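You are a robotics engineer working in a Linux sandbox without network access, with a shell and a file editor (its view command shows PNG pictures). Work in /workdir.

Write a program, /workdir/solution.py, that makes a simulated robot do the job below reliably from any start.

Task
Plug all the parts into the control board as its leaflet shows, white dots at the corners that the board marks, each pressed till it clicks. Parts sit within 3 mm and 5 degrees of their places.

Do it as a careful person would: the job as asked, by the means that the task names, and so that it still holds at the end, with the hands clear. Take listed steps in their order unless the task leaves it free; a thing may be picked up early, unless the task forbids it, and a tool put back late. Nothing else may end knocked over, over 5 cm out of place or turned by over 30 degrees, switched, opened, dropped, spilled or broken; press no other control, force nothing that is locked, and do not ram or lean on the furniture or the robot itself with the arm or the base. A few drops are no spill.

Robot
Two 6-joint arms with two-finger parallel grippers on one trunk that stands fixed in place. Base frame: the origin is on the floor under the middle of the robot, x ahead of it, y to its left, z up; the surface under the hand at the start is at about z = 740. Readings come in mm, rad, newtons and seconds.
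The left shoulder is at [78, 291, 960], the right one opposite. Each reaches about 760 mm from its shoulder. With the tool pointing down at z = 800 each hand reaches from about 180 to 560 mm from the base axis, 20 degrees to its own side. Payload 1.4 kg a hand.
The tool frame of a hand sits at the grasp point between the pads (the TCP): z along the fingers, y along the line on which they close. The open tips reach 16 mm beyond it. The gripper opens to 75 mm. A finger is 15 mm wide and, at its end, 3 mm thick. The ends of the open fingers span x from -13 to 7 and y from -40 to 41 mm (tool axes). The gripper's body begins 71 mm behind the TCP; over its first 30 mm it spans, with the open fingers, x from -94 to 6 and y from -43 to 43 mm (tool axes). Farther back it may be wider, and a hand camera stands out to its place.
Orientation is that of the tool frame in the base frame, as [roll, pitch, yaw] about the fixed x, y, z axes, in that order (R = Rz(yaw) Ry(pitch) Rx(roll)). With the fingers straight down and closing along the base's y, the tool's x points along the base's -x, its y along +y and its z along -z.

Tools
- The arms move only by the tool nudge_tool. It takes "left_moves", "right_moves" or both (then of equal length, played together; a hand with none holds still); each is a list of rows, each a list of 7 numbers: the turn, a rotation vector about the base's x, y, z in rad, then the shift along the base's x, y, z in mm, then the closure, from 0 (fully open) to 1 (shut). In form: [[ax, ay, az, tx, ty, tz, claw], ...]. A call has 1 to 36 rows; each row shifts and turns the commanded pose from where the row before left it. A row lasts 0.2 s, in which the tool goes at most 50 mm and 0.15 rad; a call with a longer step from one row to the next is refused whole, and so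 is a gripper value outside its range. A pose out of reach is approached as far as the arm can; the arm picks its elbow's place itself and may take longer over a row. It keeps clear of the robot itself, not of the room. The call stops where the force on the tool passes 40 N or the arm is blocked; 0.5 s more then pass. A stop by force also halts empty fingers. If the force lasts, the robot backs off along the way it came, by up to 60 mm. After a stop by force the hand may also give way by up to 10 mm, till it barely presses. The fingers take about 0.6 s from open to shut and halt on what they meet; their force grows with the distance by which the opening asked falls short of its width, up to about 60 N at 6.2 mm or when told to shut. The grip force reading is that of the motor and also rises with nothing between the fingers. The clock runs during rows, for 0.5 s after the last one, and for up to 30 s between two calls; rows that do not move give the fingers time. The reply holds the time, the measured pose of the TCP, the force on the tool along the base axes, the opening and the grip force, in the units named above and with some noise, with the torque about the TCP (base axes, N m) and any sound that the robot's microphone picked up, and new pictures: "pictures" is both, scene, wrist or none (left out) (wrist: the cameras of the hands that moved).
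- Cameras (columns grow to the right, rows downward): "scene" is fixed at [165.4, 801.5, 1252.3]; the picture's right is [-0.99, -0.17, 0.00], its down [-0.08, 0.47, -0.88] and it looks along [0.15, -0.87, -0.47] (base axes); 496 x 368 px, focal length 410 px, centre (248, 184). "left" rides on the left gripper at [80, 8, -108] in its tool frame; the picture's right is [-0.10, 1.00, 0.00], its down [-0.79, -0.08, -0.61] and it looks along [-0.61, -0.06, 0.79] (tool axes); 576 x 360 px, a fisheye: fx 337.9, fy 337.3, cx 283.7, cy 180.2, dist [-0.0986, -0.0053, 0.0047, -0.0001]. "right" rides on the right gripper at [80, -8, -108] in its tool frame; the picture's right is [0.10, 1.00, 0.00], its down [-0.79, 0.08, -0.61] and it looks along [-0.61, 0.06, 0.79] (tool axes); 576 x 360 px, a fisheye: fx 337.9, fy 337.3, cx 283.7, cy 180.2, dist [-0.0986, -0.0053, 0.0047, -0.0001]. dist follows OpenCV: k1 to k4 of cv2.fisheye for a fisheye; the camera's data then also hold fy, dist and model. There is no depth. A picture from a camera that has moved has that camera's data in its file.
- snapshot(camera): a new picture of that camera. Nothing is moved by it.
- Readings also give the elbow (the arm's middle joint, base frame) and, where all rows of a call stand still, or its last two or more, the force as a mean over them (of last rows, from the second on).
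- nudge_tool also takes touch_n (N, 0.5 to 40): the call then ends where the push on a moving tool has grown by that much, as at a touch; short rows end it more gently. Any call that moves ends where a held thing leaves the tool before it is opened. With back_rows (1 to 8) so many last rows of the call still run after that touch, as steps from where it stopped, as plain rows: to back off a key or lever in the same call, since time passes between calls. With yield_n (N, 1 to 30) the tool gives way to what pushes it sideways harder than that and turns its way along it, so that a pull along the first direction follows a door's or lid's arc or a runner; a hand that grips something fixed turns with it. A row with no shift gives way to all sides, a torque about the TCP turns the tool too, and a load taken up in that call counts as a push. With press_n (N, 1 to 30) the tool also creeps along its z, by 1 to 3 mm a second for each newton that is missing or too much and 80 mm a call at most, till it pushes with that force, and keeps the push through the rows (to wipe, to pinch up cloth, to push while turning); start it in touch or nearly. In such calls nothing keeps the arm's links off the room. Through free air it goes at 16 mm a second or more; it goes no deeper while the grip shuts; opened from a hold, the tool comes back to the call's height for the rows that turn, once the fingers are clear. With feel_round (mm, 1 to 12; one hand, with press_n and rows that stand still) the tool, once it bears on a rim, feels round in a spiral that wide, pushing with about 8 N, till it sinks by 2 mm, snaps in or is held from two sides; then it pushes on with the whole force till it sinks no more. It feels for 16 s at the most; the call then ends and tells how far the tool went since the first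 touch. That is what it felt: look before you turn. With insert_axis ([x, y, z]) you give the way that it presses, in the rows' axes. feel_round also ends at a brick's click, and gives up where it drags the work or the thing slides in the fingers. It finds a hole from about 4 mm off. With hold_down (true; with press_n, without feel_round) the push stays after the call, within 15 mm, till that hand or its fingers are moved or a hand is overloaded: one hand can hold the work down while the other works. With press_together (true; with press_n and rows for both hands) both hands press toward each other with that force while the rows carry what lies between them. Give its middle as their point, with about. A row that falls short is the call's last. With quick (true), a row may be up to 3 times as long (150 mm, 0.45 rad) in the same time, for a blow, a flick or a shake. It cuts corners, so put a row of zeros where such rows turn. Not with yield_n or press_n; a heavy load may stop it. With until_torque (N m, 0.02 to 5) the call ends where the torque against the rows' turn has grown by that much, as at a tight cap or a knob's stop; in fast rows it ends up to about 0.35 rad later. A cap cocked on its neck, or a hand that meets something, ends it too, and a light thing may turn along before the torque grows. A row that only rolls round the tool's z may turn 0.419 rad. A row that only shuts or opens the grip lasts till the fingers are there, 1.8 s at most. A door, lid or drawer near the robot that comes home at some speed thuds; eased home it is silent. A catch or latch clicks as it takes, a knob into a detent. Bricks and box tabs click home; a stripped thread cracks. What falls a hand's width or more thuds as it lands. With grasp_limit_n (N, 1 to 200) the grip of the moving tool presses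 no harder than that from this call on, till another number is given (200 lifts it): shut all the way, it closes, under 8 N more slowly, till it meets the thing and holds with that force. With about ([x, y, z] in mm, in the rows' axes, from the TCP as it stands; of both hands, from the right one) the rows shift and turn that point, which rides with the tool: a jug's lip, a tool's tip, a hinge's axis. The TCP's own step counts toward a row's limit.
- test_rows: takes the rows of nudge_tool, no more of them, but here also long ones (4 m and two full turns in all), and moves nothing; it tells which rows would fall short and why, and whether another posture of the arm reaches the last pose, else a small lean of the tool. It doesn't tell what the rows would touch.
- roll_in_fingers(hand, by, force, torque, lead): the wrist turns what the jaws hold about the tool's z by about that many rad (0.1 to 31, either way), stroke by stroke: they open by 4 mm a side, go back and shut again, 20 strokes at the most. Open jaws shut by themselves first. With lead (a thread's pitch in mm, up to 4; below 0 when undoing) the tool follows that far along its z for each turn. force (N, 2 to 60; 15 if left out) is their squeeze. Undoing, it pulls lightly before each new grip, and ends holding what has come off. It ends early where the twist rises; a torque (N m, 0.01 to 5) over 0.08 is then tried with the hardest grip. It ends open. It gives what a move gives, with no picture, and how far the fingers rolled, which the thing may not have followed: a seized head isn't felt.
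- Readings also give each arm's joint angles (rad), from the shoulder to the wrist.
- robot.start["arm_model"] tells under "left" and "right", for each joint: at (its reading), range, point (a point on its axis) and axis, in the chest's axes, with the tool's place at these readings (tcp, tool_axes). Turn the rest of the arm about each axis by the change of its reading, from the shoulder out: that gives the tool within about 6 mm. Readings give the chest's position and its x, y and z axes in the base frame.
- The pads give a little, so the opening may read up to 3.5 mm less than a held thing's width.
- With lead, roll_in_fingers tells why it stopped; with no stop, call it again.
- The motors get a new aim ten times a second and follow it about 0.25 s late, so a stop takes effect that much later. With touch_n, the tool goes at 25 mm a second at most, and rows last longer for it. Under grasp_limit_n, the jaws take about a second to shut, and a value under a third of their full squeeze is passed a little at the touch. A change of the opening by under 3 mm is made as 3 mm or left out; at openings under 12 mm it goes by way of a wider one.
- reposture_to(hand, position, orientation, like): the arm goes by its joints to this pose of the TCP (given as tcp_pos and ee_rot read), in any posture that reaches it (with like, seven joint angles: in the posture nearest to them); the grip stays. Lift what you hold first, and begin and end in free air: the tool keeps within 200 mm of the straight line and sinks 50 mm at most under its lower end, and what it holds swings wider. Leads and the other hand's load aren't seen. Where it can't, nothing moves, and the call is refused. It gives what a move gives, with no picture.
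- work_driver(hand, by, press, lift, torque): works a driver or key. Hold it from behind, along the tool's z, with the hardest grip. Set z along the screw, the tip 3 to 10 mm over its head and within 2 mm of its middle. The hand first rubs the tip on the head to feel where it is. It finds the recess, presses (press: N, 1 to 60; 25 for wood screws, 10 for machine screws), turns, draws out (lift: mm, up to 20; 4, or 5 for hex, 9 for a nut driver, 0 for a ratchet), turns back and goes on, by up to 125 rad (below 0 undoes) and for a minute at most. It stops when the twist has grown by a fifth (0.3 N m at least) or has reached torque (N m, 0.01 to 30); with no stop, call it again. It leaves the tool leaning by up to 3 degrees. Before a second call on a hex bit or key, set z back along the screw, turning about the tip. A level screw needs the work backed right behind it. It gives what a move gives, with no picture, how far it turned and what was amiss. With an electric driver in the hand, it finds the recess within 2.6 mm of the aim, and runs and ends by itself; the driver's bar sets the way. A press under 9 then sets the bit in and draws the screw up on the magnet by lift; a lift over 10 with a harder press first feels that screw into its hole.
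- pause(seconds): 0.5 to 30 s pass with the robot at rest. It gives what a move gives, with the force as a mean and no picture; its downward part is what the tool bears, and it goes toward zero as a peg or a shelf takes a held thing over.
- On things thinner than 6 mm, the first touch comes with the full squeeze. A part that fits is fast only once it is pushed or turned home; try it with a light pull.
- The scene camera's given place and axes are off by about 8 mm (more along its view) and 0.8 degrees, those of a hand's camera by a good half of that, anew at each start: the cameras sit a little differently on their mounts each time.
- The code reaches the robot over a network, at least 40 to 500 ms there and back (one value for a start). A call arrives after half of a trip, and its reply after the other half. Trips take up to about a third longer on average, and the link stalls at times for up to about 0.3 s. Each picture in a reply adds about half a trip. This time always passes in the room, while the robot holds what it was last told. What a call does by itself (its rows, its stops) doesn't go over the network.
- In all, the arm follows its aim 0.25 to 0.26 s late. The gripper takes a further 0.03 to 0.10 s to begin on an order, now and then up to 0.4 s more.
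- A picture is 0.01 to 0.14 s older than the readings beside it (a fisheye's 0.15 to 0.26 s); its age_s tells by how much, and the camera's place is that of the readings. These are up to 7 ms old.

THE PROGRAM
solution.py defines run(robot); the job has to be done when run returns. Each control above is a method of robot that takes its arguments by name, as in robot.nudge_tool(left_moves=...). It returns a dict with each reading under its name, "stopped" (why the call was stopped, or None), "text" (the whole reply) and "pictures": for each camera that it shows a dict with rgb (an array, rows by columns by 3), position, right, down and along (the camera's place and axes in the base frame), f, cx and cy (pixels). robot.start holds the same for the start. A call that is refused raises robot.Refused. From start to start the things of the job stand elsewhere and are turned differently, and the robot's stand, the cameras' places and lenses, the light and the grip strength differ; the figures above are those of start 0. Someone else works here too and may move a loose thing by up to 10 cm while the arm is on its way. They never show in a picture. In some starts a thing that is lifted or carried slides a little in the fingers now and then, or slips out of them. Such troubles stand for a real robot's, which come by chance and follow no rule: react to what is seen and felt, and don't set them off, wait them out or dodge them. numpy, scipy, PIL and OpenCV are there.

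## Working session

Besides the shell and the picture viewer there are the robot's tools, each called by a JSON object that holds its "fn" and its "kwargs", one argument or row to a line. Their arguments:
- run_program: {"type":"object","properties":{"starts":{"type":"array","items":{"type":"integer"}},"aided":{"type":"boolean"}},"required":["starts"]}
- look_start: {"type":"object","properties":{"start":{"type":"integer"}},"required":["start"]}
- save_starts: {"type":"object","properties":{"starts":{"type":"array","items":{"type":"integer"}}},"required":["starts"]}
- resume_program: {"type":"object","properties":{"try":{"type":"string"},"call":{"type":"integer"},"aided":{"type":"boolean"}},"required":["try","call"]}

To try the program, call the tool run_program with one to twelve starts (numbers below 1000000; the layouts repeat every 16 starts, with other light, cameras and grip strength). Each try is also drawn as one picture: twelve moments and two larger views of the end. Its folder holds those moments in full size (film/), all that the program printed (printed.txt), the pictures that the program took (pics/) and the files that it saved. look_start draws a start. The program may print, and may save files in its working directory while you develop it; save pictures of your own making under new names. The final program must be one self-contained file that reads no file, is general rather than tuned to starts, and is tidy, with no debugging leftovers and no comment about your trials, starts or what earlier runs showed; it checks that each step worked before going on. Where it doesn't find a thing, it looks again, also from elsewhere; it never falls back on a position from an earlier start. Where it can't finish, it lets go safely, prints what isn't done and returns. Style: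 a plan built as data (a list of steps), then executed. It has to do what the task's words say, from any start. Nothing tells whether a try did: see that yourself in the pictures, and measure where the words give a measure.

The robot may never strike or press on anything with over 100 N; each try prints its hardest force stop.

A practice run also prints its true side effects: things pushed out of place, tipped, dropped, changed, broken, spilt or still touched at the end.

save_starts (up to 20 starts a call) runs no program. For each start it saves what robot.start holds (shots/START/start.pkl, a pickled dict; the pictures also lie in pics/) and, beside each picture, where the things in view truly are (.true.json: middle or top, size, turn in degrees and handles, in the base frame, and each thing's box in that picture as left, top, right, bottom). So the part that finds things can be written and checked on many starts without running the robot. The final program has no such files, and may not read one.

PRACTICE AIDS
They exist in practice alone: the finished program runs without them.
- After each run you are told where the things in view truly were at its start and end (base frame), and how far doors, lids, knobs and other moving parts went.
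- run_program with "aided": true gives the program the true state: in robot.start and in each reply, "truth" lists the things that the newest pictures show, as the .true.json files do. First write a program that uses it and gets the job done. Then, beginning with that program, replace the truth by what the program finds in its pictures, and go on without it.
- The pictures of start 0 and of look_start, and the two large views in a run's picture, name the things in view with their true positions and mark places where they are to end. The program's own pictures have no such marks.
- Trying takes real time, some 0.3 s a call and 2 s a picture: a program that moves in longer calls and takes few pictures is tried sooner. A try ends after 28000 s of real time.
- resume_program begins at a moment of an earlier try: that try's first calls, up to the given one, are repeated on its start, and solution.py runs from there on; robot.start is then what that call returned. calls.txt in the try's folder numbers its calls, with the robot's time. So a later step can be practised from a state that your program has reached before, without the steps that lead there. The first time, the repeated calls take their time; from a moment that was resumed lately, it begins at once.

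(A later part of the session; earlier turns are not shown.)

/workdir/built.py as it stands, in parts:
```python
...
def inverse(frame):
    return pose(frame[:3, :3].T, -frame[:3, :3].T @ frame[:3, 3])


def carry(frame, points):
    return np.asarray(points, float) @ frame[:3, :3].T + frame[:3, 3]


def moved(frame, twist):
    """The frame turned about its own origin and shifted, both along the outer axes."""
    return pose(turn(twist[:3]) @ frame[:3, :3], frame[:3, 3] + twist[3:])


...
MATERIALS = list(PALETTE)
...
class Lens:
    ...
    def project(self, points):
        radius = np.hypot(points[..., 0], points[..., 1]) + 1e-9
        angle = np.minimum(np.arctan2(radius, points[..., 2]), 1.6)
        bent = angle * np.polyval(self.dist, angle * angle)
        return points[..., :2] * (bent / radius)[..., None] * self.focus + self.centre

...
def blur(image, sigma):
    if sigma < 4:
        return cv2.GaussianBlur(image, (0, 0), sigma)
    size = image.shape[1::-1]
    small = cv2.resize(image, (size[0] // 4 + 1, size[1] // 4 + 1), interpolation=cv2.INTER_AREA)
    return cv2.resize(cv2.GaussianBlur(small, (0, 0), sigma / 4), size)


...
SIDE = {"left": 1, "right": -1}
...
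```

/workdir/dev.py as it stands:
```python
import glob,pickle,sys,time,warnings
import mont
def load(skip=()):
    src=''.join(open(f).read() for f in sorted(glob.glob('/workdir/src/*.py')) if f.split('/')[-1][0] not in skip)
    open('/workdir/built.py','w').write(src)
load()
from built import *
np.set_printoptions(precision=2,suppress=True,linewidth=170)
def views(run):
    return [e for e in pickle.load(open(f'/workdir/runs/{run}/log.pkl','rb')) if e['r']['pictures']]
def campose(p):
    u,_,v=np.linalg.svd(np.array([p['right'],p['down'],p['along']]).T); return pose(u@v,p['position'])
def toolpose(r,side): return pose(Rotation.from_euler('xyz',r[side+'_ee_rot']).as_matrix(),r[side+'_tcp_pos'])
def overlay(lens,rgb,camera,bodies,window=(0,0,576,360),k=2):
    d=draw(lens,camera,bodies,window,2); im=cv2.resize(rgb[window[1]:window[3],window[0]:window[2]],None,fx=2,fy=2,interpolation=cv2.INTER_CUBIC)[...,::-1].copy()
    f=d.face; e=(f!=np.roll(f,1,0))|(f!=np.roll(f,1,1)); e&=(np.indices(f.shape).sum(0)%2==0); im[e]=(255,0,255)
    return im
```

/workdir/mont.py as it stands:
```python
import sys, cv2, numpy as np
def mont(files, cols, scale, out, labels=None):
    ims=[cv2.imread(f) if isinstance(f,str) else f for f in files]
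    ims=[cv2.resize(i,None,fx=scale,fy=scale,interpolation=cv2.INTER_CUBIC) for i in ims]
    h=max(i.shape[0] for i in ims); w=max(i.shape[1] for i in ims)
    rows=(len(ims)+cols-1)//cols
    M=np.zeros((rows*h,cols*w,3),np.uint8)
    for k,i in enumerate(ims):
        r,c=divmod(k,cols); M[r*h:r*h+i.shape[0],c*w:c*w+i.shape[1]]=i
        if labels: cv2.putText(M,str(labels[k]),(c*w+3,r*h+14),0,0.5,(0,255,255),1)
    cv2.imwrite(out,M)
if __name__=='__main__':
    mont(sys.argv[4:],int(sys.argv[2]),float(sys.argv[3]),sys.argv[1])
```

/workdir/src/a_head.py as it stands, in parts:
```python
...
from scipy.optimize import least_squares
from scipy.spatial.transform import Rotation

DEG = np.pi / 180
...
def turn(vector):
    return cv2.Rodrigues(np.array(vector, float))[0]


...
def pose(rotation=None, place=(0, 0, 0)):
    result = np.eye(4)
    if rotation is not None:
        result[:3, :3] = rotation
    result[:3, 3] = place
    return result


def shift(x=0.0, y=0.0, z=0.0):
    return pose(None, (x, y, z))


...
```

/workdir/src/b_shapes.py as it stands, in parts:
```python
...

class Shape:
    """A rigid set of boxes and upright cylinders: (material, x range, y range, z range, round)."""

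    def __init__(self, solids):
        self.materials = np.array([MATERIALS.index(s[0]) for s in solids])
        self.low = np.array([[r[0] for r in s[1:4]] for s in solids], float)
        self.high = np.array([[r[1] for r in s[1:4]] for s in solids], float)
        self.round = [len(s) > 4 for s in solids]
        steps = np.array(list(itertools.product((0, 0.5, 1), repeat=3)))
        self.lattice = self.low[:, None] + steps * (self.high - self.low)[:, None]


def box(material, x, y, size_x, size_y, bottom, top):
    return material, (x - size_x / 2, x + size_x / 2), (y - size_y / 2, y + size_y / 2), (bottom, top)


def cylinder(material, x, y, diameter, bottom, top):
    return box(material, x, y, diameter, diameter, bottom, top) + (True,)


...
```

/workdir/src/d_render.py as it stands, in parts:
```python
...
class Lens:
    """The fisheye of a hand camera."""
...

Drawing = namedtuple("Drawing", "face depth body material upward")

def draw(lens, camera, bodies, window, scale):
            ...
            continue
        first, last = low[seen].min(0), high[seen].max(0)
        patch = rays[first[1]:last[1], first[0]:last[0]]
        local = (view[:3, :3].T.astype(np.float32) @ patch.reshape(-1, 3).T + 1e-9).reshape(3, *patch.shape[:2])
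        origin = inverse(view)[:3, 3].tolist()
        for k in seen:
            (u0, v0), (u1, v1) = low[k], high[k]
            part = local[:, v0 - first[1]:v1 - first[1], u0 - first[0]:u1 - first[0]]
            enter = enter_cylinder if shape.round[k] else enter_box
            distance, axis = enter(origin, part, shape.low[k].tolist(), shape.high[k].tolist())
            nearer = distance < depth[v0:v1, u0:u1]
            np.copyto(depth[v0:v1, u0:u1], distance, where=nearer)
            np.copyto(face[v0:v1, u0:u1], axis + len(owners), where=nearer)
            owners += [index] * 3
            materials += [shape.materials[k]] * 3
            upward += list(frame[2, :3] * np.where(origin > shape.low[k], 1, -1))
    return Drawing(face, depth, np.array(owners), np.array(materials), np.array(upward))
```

View /workdir/v/a.png

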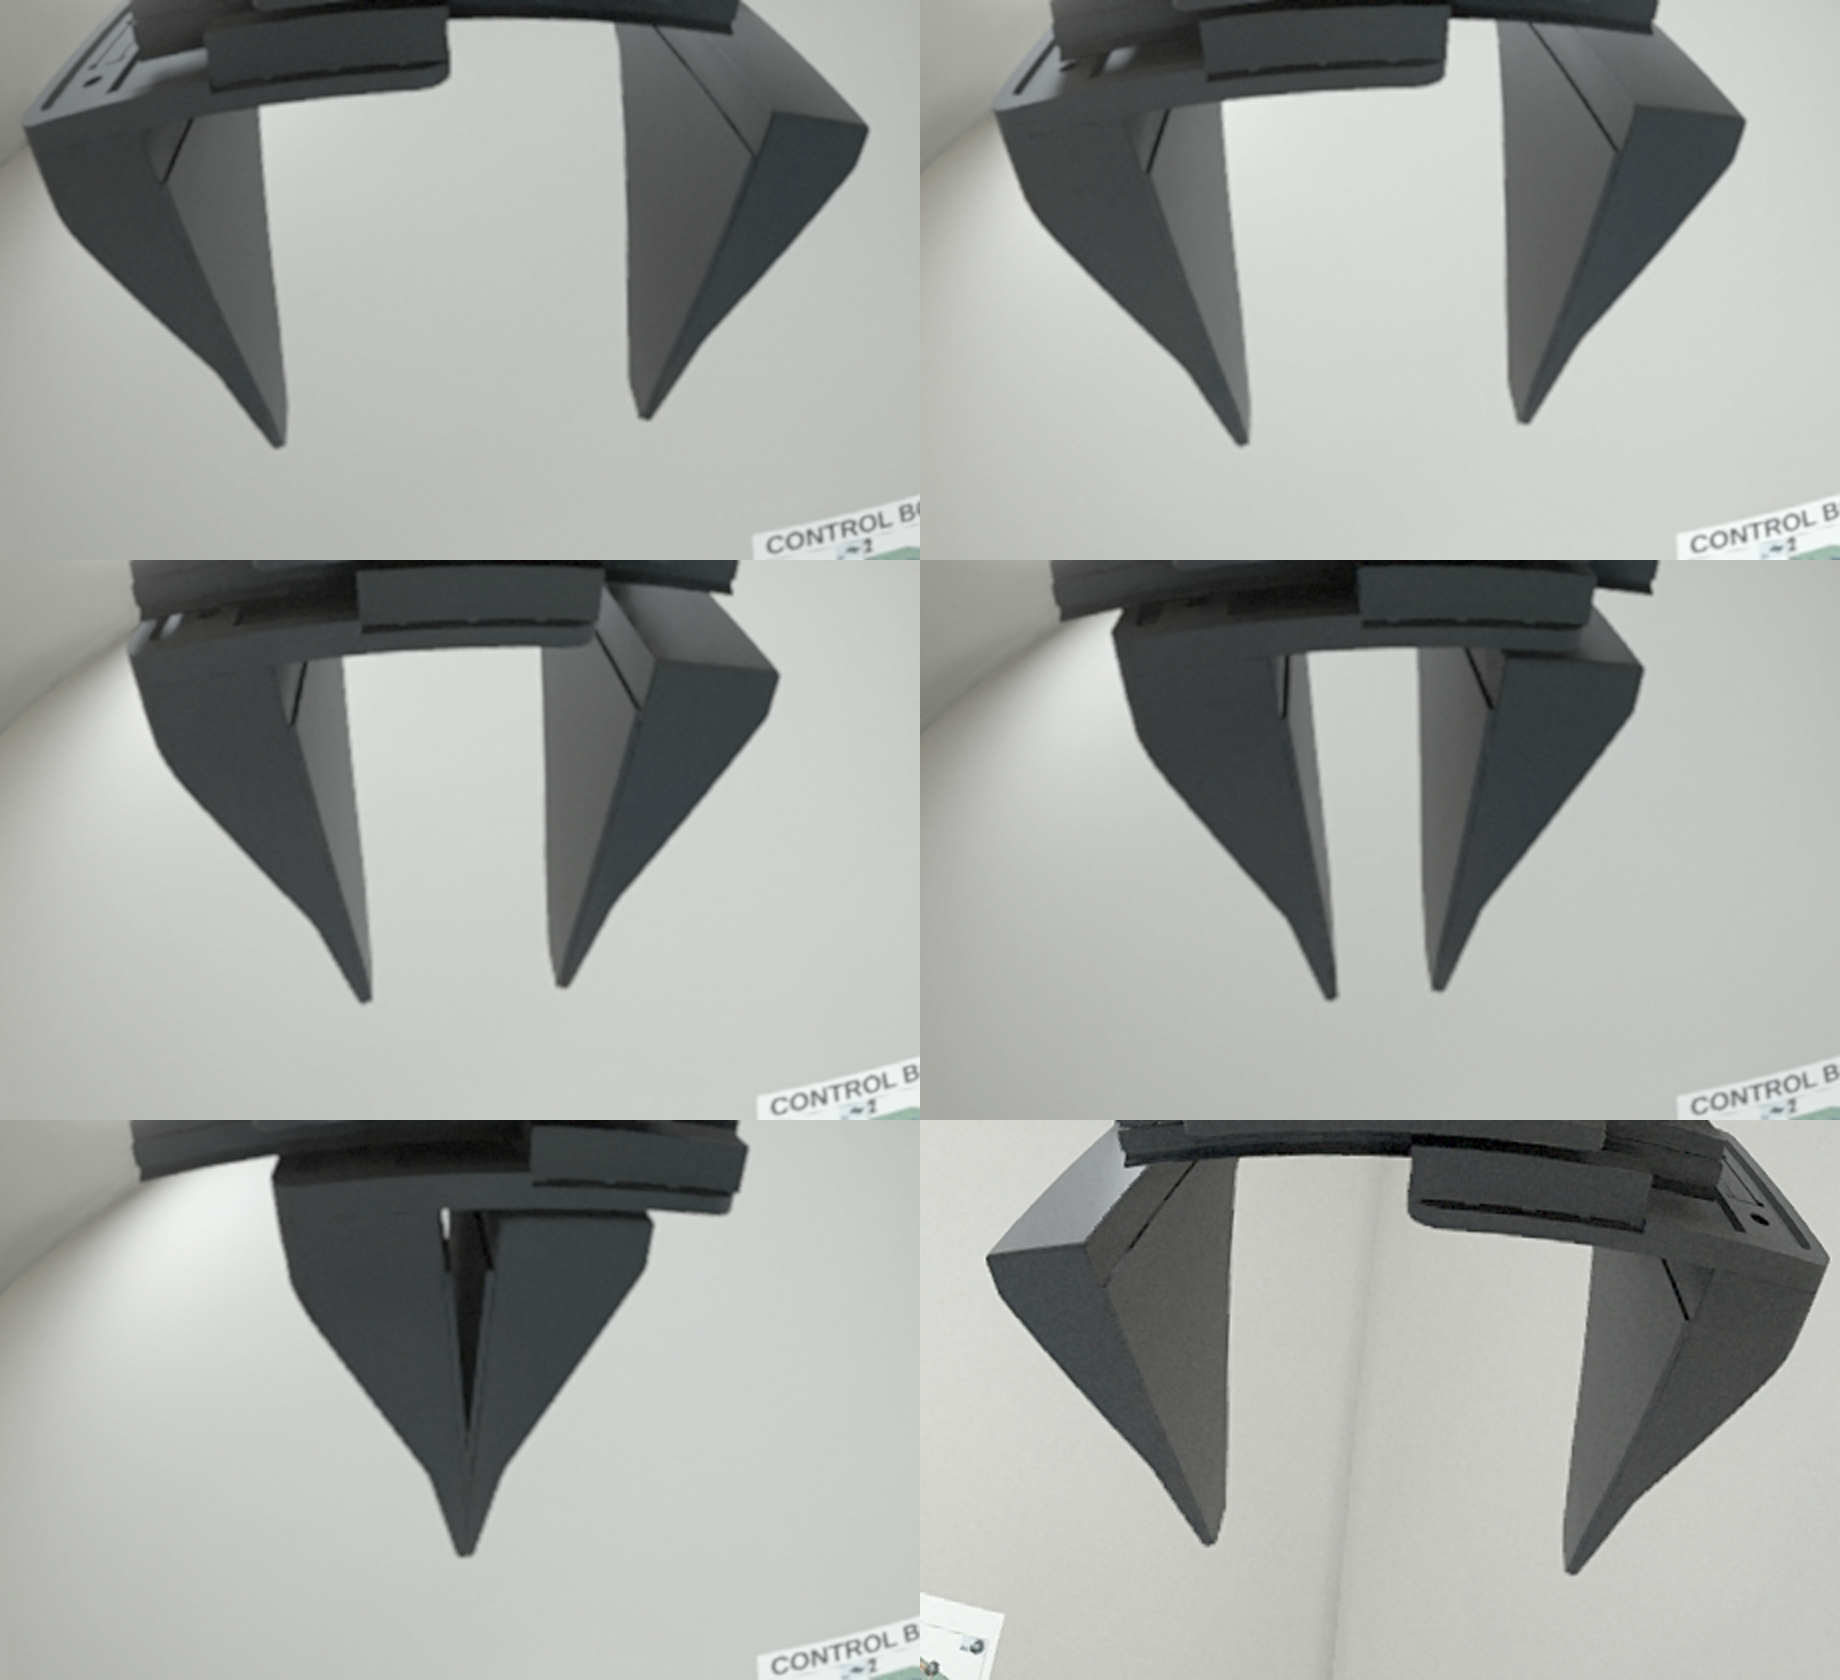

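View /workdir/v/b.png

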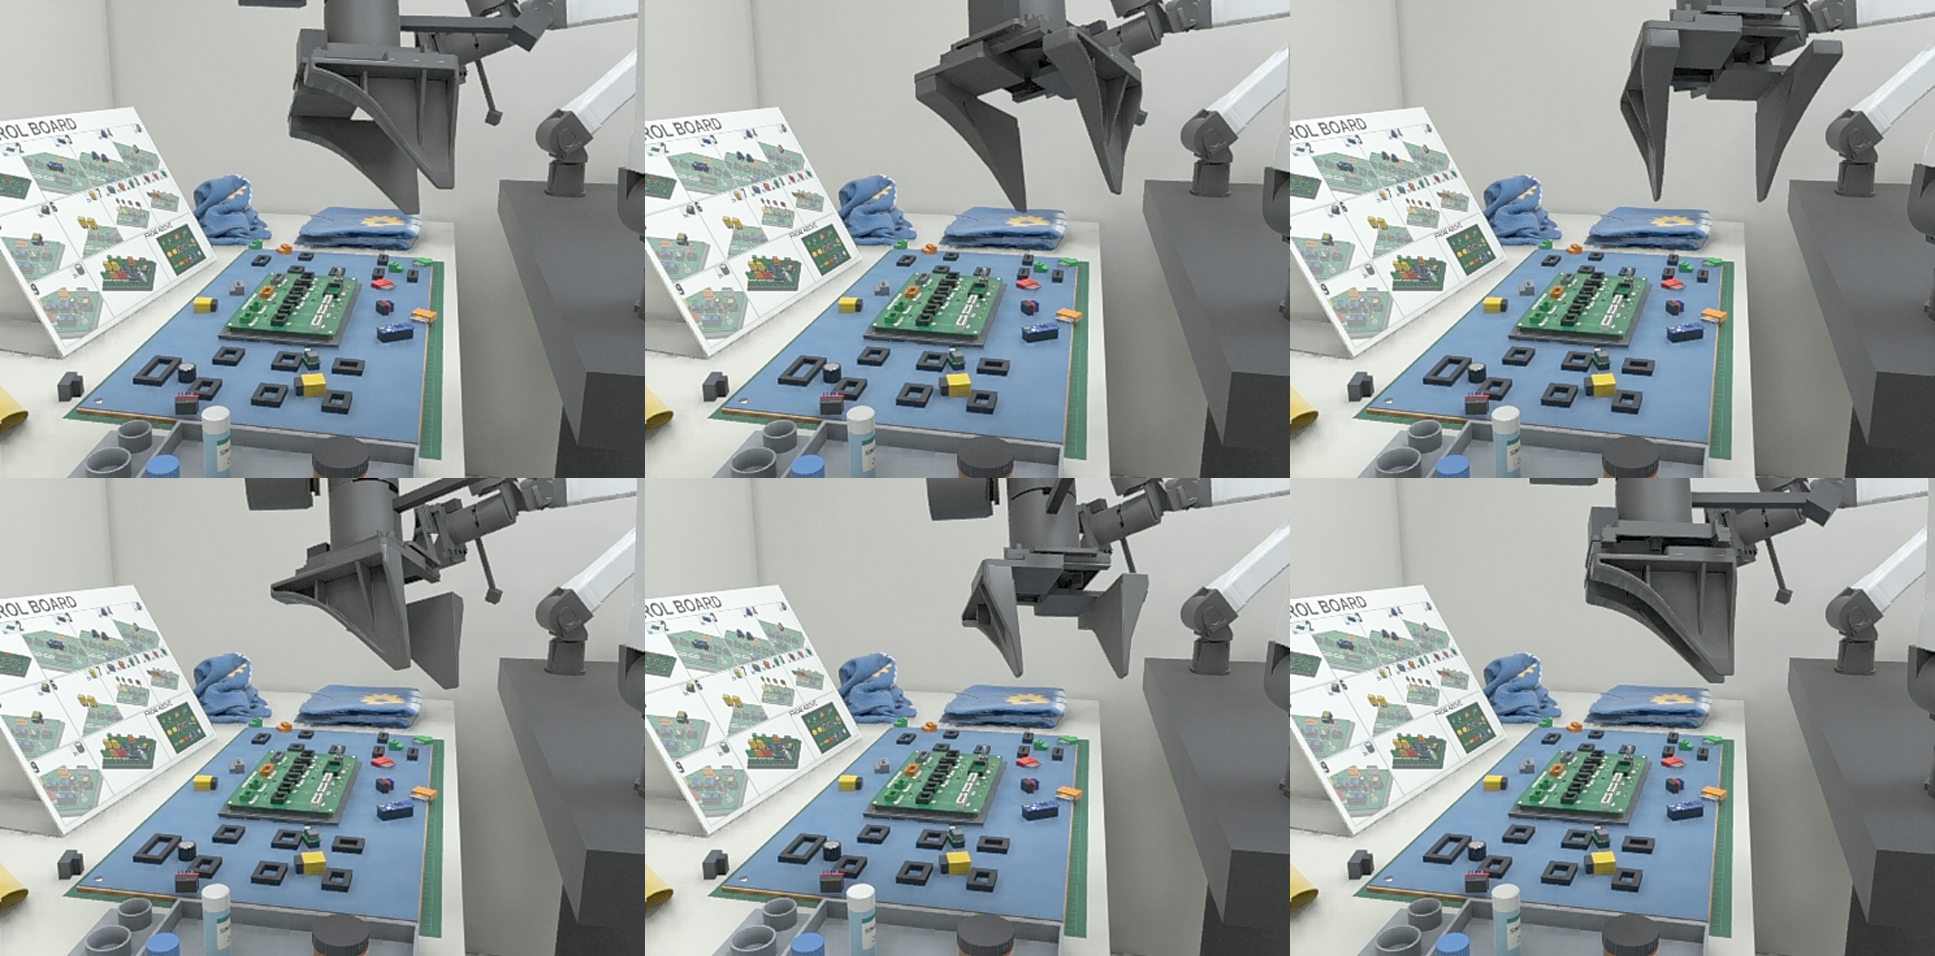

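```bash
cd /workdir; cat > t.py <<'E'
from dev import *
V=views('005_start0')
g=lambda im:(255*(im/255.)**0.55).astype(np.uint8)
out=[]
for k in (10,12):
    e=V[k]; p=e['r']['pictures']['scene']; T=toolpose(e['r'],'left'); C=campose(p)
    print(carry(inverse(T),C[:3,3]), p['f'])
    a,b=np.meshgrid(np.arange(-130,110,.25),np.arange(-180,40,.25))
    pts=np.stack([a,a*0-40,b],-1) if k==10 else np.stack([a*0,a,b],-1)
    q=carry(inverse(C)@T,pts); uv=(q[...,:2]/q[...,2:]*p['f']+[p['cx'],p['cy']]).astype(np.float32)
    im=g(cv2.remap(p['rgb'],uv,None,cv2.INTER_CUBIC))[...,::-1].copy()
    for x in range(-120,110,20): cv2.line(im,((x+130)*4,0),((x+130)*4,880),(0,200,200),1); cv2.putText(im,str(x),((x+130)*4,870),0,.5,(0,0,255))
    for z in range(-180,40,20): cv2.line(im,(0,(z+180)*4),(960,(z+180)*4),(0,200,200),1); cv2.putText(im,str(z),(0,(z+180)*4),0,.5,(0,0,255))
    out.append(im)
mont.mont(out,2,1,'v/b.png')
for run in('005_start0','005_start1'):
  V=views(run)
  for e in V[:10:2]:
    s=e['side']; M=inverse(toolpose(e['r'],s))@campose(e['r']['pictures'][s]); print(s,e['r'][s+'_finger_gap'],M[:3,3],M[:3,:3].ravel())
E
python3 t.py
```

```text
[ -2.09 457.73 -71.19] 409.7
[-456.44   11.01  -66.34] 409.7
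left 75.0 [  81.2     7.49 -108.32] [-0.1  -0.79 -0.61  1.   -0.08 -0.06  0.   -0.61  0.79]
left 38.0 [  81.28    7.01 -108.39] [-0.1  -0.79 -0.61  1.   -0.08 -0.06 -0.   -0.61  0.79]
left 0.0 [  81.23    7.17 -108.23] [-0.1  -0.79 -0.61  1.   -0.08 -0.06 -0.   -0.61  0.79]
right 56.0 [  79.52   -8.32 -107.55] [ 0.1  -0.79 -0.61  1.    0.08  0.06  0.   -0.61  0.79]
right 19.0 [  79.6    -8.37 -107.43] [ 0.1  -0.79 -0.61  1.    0.08  0.06 -0.   -0.61  0.79]
left 75.0 [  80.61    7.44 -106.44] [-0.1  -0.79 -0.61  1.   -0.08 -0.06  0.   -0.61  0.79]
left 38.0 [  80.81    6.87 -106.61] [-0.1  -0.79 -0.61  1.   -0.08 -0.06  0.   -0.61  0.79]
left 0.0 [  80.72    6.83 -106.64] [-0.1  -0.79 -0.61  1.   -0.08 -0.06 -0.   -0.61  0.79]
right 56.0 [  80.08   -7.22 -107.45] [ 0.1  -0.79 -0.61  1.    0.08  0.06  0.   -0.61  0.79]
right 19.0 [  80.17   -7.26 -107.3 ] [ 0.1  -0.79 -0.61  1.    0.08  0.06  0.   -0.61  0.79]
```

View /workdir/v/b.png

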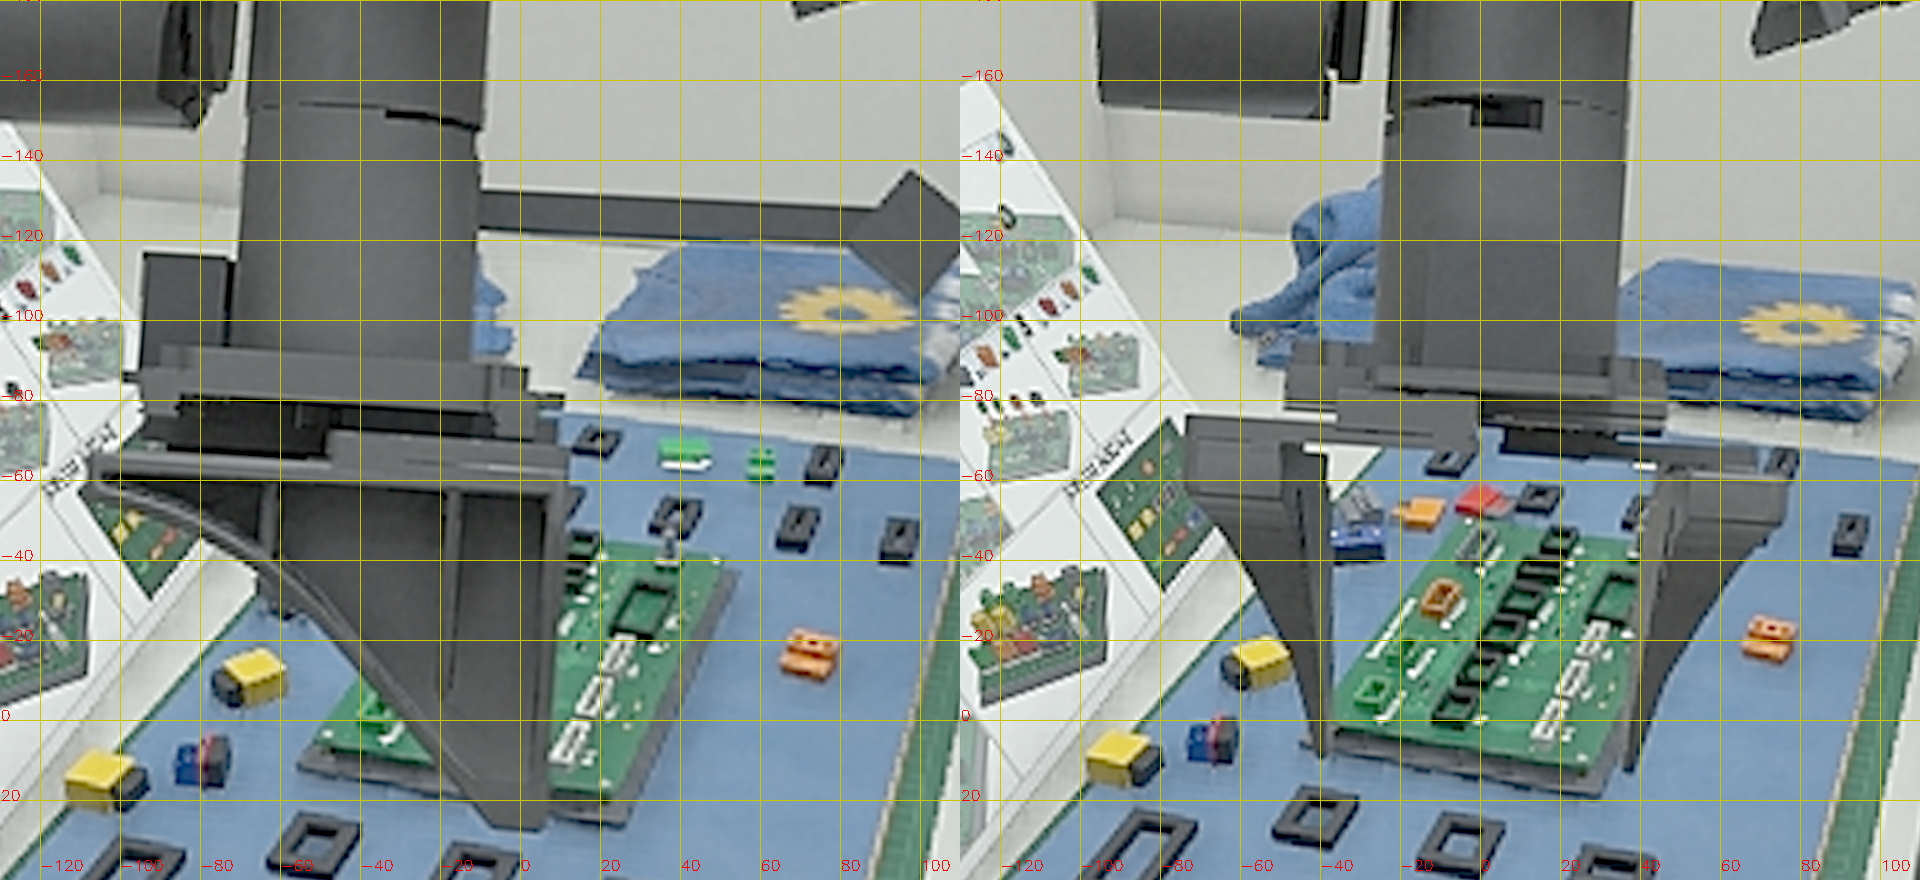

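```bash
cd /workdir; python3 - <<'E'
import re
s=open('src/b_shapes.py').read()
old=s[s.index('class Shape'):s.index('def box')]
new='''Solid = namedtuple("Solid", "material x y z form", defaults=[None])


class Shape:
    """A rigid set of solids. Their form is None for a box, "round" for an upright cylinder, or a hull."""

    def __init__(self, solids):
        solids = [Solid(*solid) for solid in solids]
        self.materials = np.array([MATERIALS.index(s.material) for s in solids])
        self.low, self.high = np.array([(s.x, s.y, s.z) for s in solids], float).transpose(2, 0, 1)
        self.forms = [s.form for s in solids]
        steps = np.array(list(itertools.product((0, 0.5, 1), repeat=3)))
        self.lattice = self.low[:, None] + steps * (self.high - self.low)[:, None]


def hull(material, corners):
    planes = np.unique(ConvexHull(corners).equations.round(5), axis=0)
    return material, *zip(np.min(corners, 0), np.max(corners, 0)), planes.astype(np.float32)


'''
s=s.replace(old,new).replace('+ (True,)','+ ("round",)')
open('src/b_shapes.py','w').write(s)
s=open('src/a_head.py').read().replace('from scipy.spatial.transform','from scipy.spatial import ConvexHull\nfrom scipy.spatial.transform'); open('src/a_head.py','w').write(s)
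s=open('src/d_render.py').read()
s=s.replace('''Drawing = namedtuple''','''def enter_hull(origin, rays, planes):
    slopes = np.tensordot(planes[:, :3], rays, 1)
    reach = -(planes @ np.float32([*origin, 1]))[:, None, None] / slopes
    entries = np.where(slopes < 0, reach, -np.inf)
    near, far = entries.max(0), np.where(slopes < 0, np.inf, reach).min(0)
    return np.where((near < far) & (near > 0), near, np.inf), np.abs(planes[:, :3]).argmax(1)[entries.argmax(0)]


Drawing = namedtuple''')
s=s.replace('''            enter = enter_cylinder if shape.round[k] else enter_box
            distance, axis = enter(origin, part, shape.low[k].tolist(), shape.high[k].tolist())
''','''            if isinstance(shape.forms[k], np.ndarray):
                distance, axis = enter_hull(origin, part, shape.forms[k])
            else:
                enter = enter_cylinder if shape.forms[k] else enter_box
                distance, axis = enter(origin, part, shape.low[k].tolist(), shape.high[k].tolist())
''')
open('src/d_render.py','w').write(s)
E
cat > fg.py <<'E'
from dev import *
from fitlib import *
# rings: z, front x, back x, inner y, outer y (front), outer y (back)
FP=dict(z0=16.,f0=5.5,b0=-5.5,i0=0.,o0=2.5,p0=2.5, z1=-3.,f1=5.7,b1=-20.,i1=.4,o1=8.,p1=4., z2=-22.,b2=-35.,p2=5., z3=-46.,f3=6.,b3=-60.,i3=1.5,o3=27.,p3=10., z4=-58.,f4=6.,o4=30.,i4=3.)
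def finger(p,s):
    def ring(z,f,b,i,o,q): return [(f,s*i,z),(f,s*o,z),(b,s*i,z),(b,s*q,z)]
    r=[ring(*[p[a+k] for a in 'zfbiop']) for k in '013']
    u=(p['z2']-p['z1'])/(p['z3']-p['z1']); L=lambda a:p[a+'1']+u*(p[a+'3']-p[a+'1'])
    r.insert(2,ring(p['z2'],L('f'),p['b2'],L('i'),L('o'),p['p2']))
    r.append(ring(p['z4'],p['f4'],-90,p['i4'],p['o4'],p['o4']))
    return Shape([hull('black',r[k]+r[k+1]) for k in range(4)])
def nominal(side):
    s=SIDE[side]; return shift(80,8*s,-108)@pose(turn([0,0,5.7*s*DEG])@turn([0,-37.6*DEG,0])@turn([0,0,np.pi/2]))
BACK=Shape([box('table',0,0,4000,4000,500,510)])
def scene(p,M,gap): return [(finger(p,1),shift(y=gap/2)),(finger(p,-1),shift(y=-gap/2)),(BACK,M)]
D=[]
for run in('005_start0','005_start1'):
    for e in views(run)[:10]:
        s=e['side']; D.append((run+s,s,e['r']['pictures'][s],e['r'][s+'_finger_gap']))
if __name__=='__main__':
    print(nominal('left'))
    ims=[overlay(Lens(d[2]),d[2]['rgb'],nominal(d[1]),scene(FP,nominal(d[1]),d[3]))[::-1,::-1][:600,100:1050] for d in (D[0],D[3],D[5],D[10])]
    mont.mont(ims,2,1,'v/a.png')
E
python3 fg.py
```

```text
[[  -0.1    -0.79   -0.61   80.  ]
 [   1.     -0.08   -0.06    8.  ]
 [   0.     -0.61    0.79 -108.  ]
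 [   0.      0.      0.      1.  ]]
```

View /workdir/v/a.png

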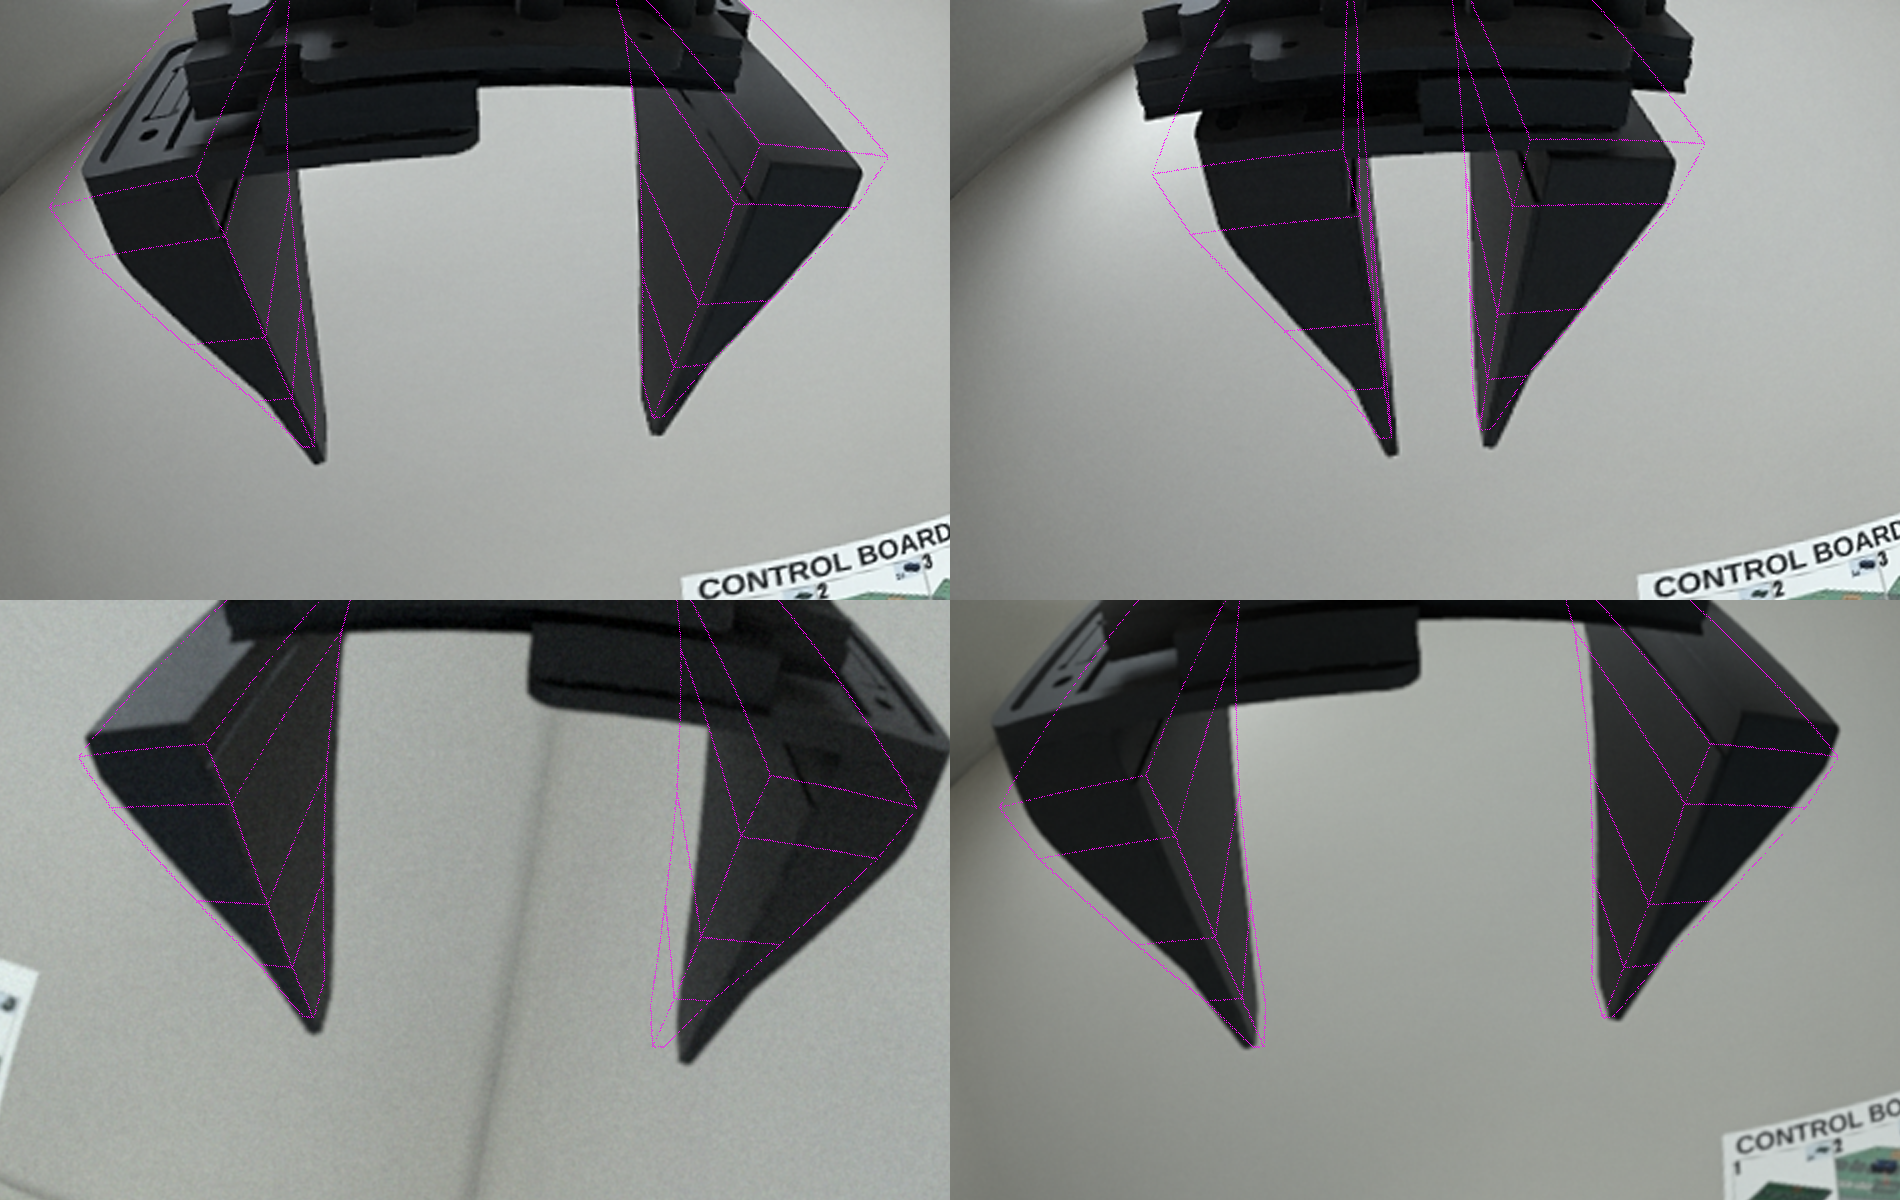

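```bash
cd /workdir; cat > fg2.py <<'E'
from fg import *
from scipy.ndimage import map_coordinates
def sdf(rgb):
    g=cv2.resize(blur(rgb.astype(np.float32).mean(2),0.7),None,fx=4,fy=4,interpolation=cv2.INTER_CUBIC)
    k=np.ones((41,41)); lo,hi=cv2.erode(g,k),cv2.dilate(g,k)
    dark=np.where(hi-lo>45,g<(hi+lo)/2,g<85).astype(np.uint8)
    return blur(cv2.distanceTransform(1-dark,cv2.DIST_L2,5)-cv2.distanceTransform(dark,cv2.DIST_L2,5),1.5)/4
O=np.array([(6,28,-58),(6,26,-48),(6,7.5,-4),(5.5,2.5,16),(5.5,0,16),(-5.5,0,16),(-20,.4,-3),(-35,.9,-22),(-48,1.2,-34)],float)
def pts(O,gap,s,back):
    n=[3,14,8,2,4,7,7,5]; P=[]
    for k in range(8 if back else 4):
        u=((np.arange(n[k])+1)/(n[k]+1))[:,None]; P.append(O[k]*(1-u)+O[k+1]*u)
    return (np.concatenate(P)+[0,gap/2,0])*[1,s,1]
if __name__=='__main__':
    S=[sdf(d[2]['rgb']) for d in D]; LN=[Lens(d[2]) for d in D]; keys=sorted({d[0] for d in D})
    def mount(x,d): return moved(nominal(d[1]),x[27+6*keys.index(d[0]):][:6]*np.r_[[DEG]*3,1,1,1])
    def res(x,sep=False):
        o=O+x[:27].reshape(-1,3); r=[]
        for d,s,l in zip(D,S,LN):
            for f in (1,-1):
                if d[3]<10: continue
                uv=l.project(carry(inverse(mount(x,d)),pts(o,d[3],f,d[3]>30)))
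                r.append(map_coordinates(s,((uv+.5)*4-.5).T[::-1],order=1,mode='nearest'))
        if sep: return r
        return np.r_[np.concatenate(r),x[:27]*.03,x[27:]*np.tile([.3]*3+[.04]*3,4),o[3,2]-16,o[4,2]-16,o[5,2]-16,o[4,0]-o[3,0],o[4,1]-o[5,1],o[0,0]-o[2,0],o[1,0]-o[2,0]]
    x=np.zeros(27+24)
    for fs in (3,.3): x=least_squares(res,x,loss='soft_l1',f_scale=fs,diff_step=None,x_scale=1.).x
    print(O+x[:27].reshape(-1,3)); print(keys); print(x[27:].reshape(-1,6)); r=res(x,1); print([round(float(np.sqrt((a**2).mean())),2) for a in r]); print(np.mean([a for a in r if len(a)==50],0))
    pickle.dump((O+x[:27].reshape(-1,3),x),open('fg2.pkl','wb'))
    ims=[]
    for i in (0,3,5,12):
        d=D[i]; im=cv2.resize(d[2]['rgb'][...,::-1],None,fx=3,fy=3,interpolation=cv2.INTER_CUBIC)
        for f in(1,-1):
            for u in LN[i].project(carry(inverse(mount(x,d)),pts(O+x[:27].reshape(-1,3),d[3],f,1))): cv2.circle(im,tuple(((u+.5)*3).astype(int).tolist()),2,(0,0,255),-1)
        ims.append(im[::-1,::-1][100:760,200:1500])
    mont.mont(ims,2,.75,'v/a.png')
E
python3 fg2.py
```

```text
[[  6.44  22.22 -48.99]
 [  6.37  21.92 -47.97]
 [  6.57   7.48 -13.35]
 [  6.38   2.75  14.71]
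 [  5.15   0.67  15.69]
 [ -5.29   0.25  14.6 ]
 [-19.3    0.11  -3.  ]
 [-35.92   1.29 -21.37]
 [-45.7    1.95 -31.76]]
['005_start0left', '005_start0right', '005_start1left', '005_start1right']
[[ 0.2  -0.35 -0.05  1.67  1.53 -9.2 ]
 [-0.28  0.1  -0.02 -5.81  3.73  2.68]
 [ 0.35  0.04 -0.33 -2.47 -0.23  3.1 ]
 [-0.3   0.27  0.08 -3.    1.28  0.19]]
[0.15, 0.21, 0.17, 0.18, 0.2, 0.17, 0.13, 0.1, 0.16, 0.16, 0.15, 0.16, 0.14, 0.23, 0.1, 0.15, 0.13, 0.16, 0.13, 0.13, 0.2, 0.18, 0.16, 0.08, 0.25, 0.15, 0.18, 0.17, 0.21, 0.19, 0.11, 0.14]
[ 0.01  0.02  0.04 -0.04 -0.01  0.05 -0.03 -0.01  0.02  0.01  0.01  0.01  0.    0.02  0.03 -0.01 -0.    0.02 -0.01 -0.02 -0.04 -0.02 -0.06  0.   -0.01 -0.    0.08 -0.03
 -0.02 -0.01  0.01  0.14  0.12 -0.   -0.02 -0.17 -0.23 -0.1   0.13  0.13  0.09  0.08  0.08 -0.04 -0.1  -0.07 -0.02 -0.02  0.01  0.02]
```

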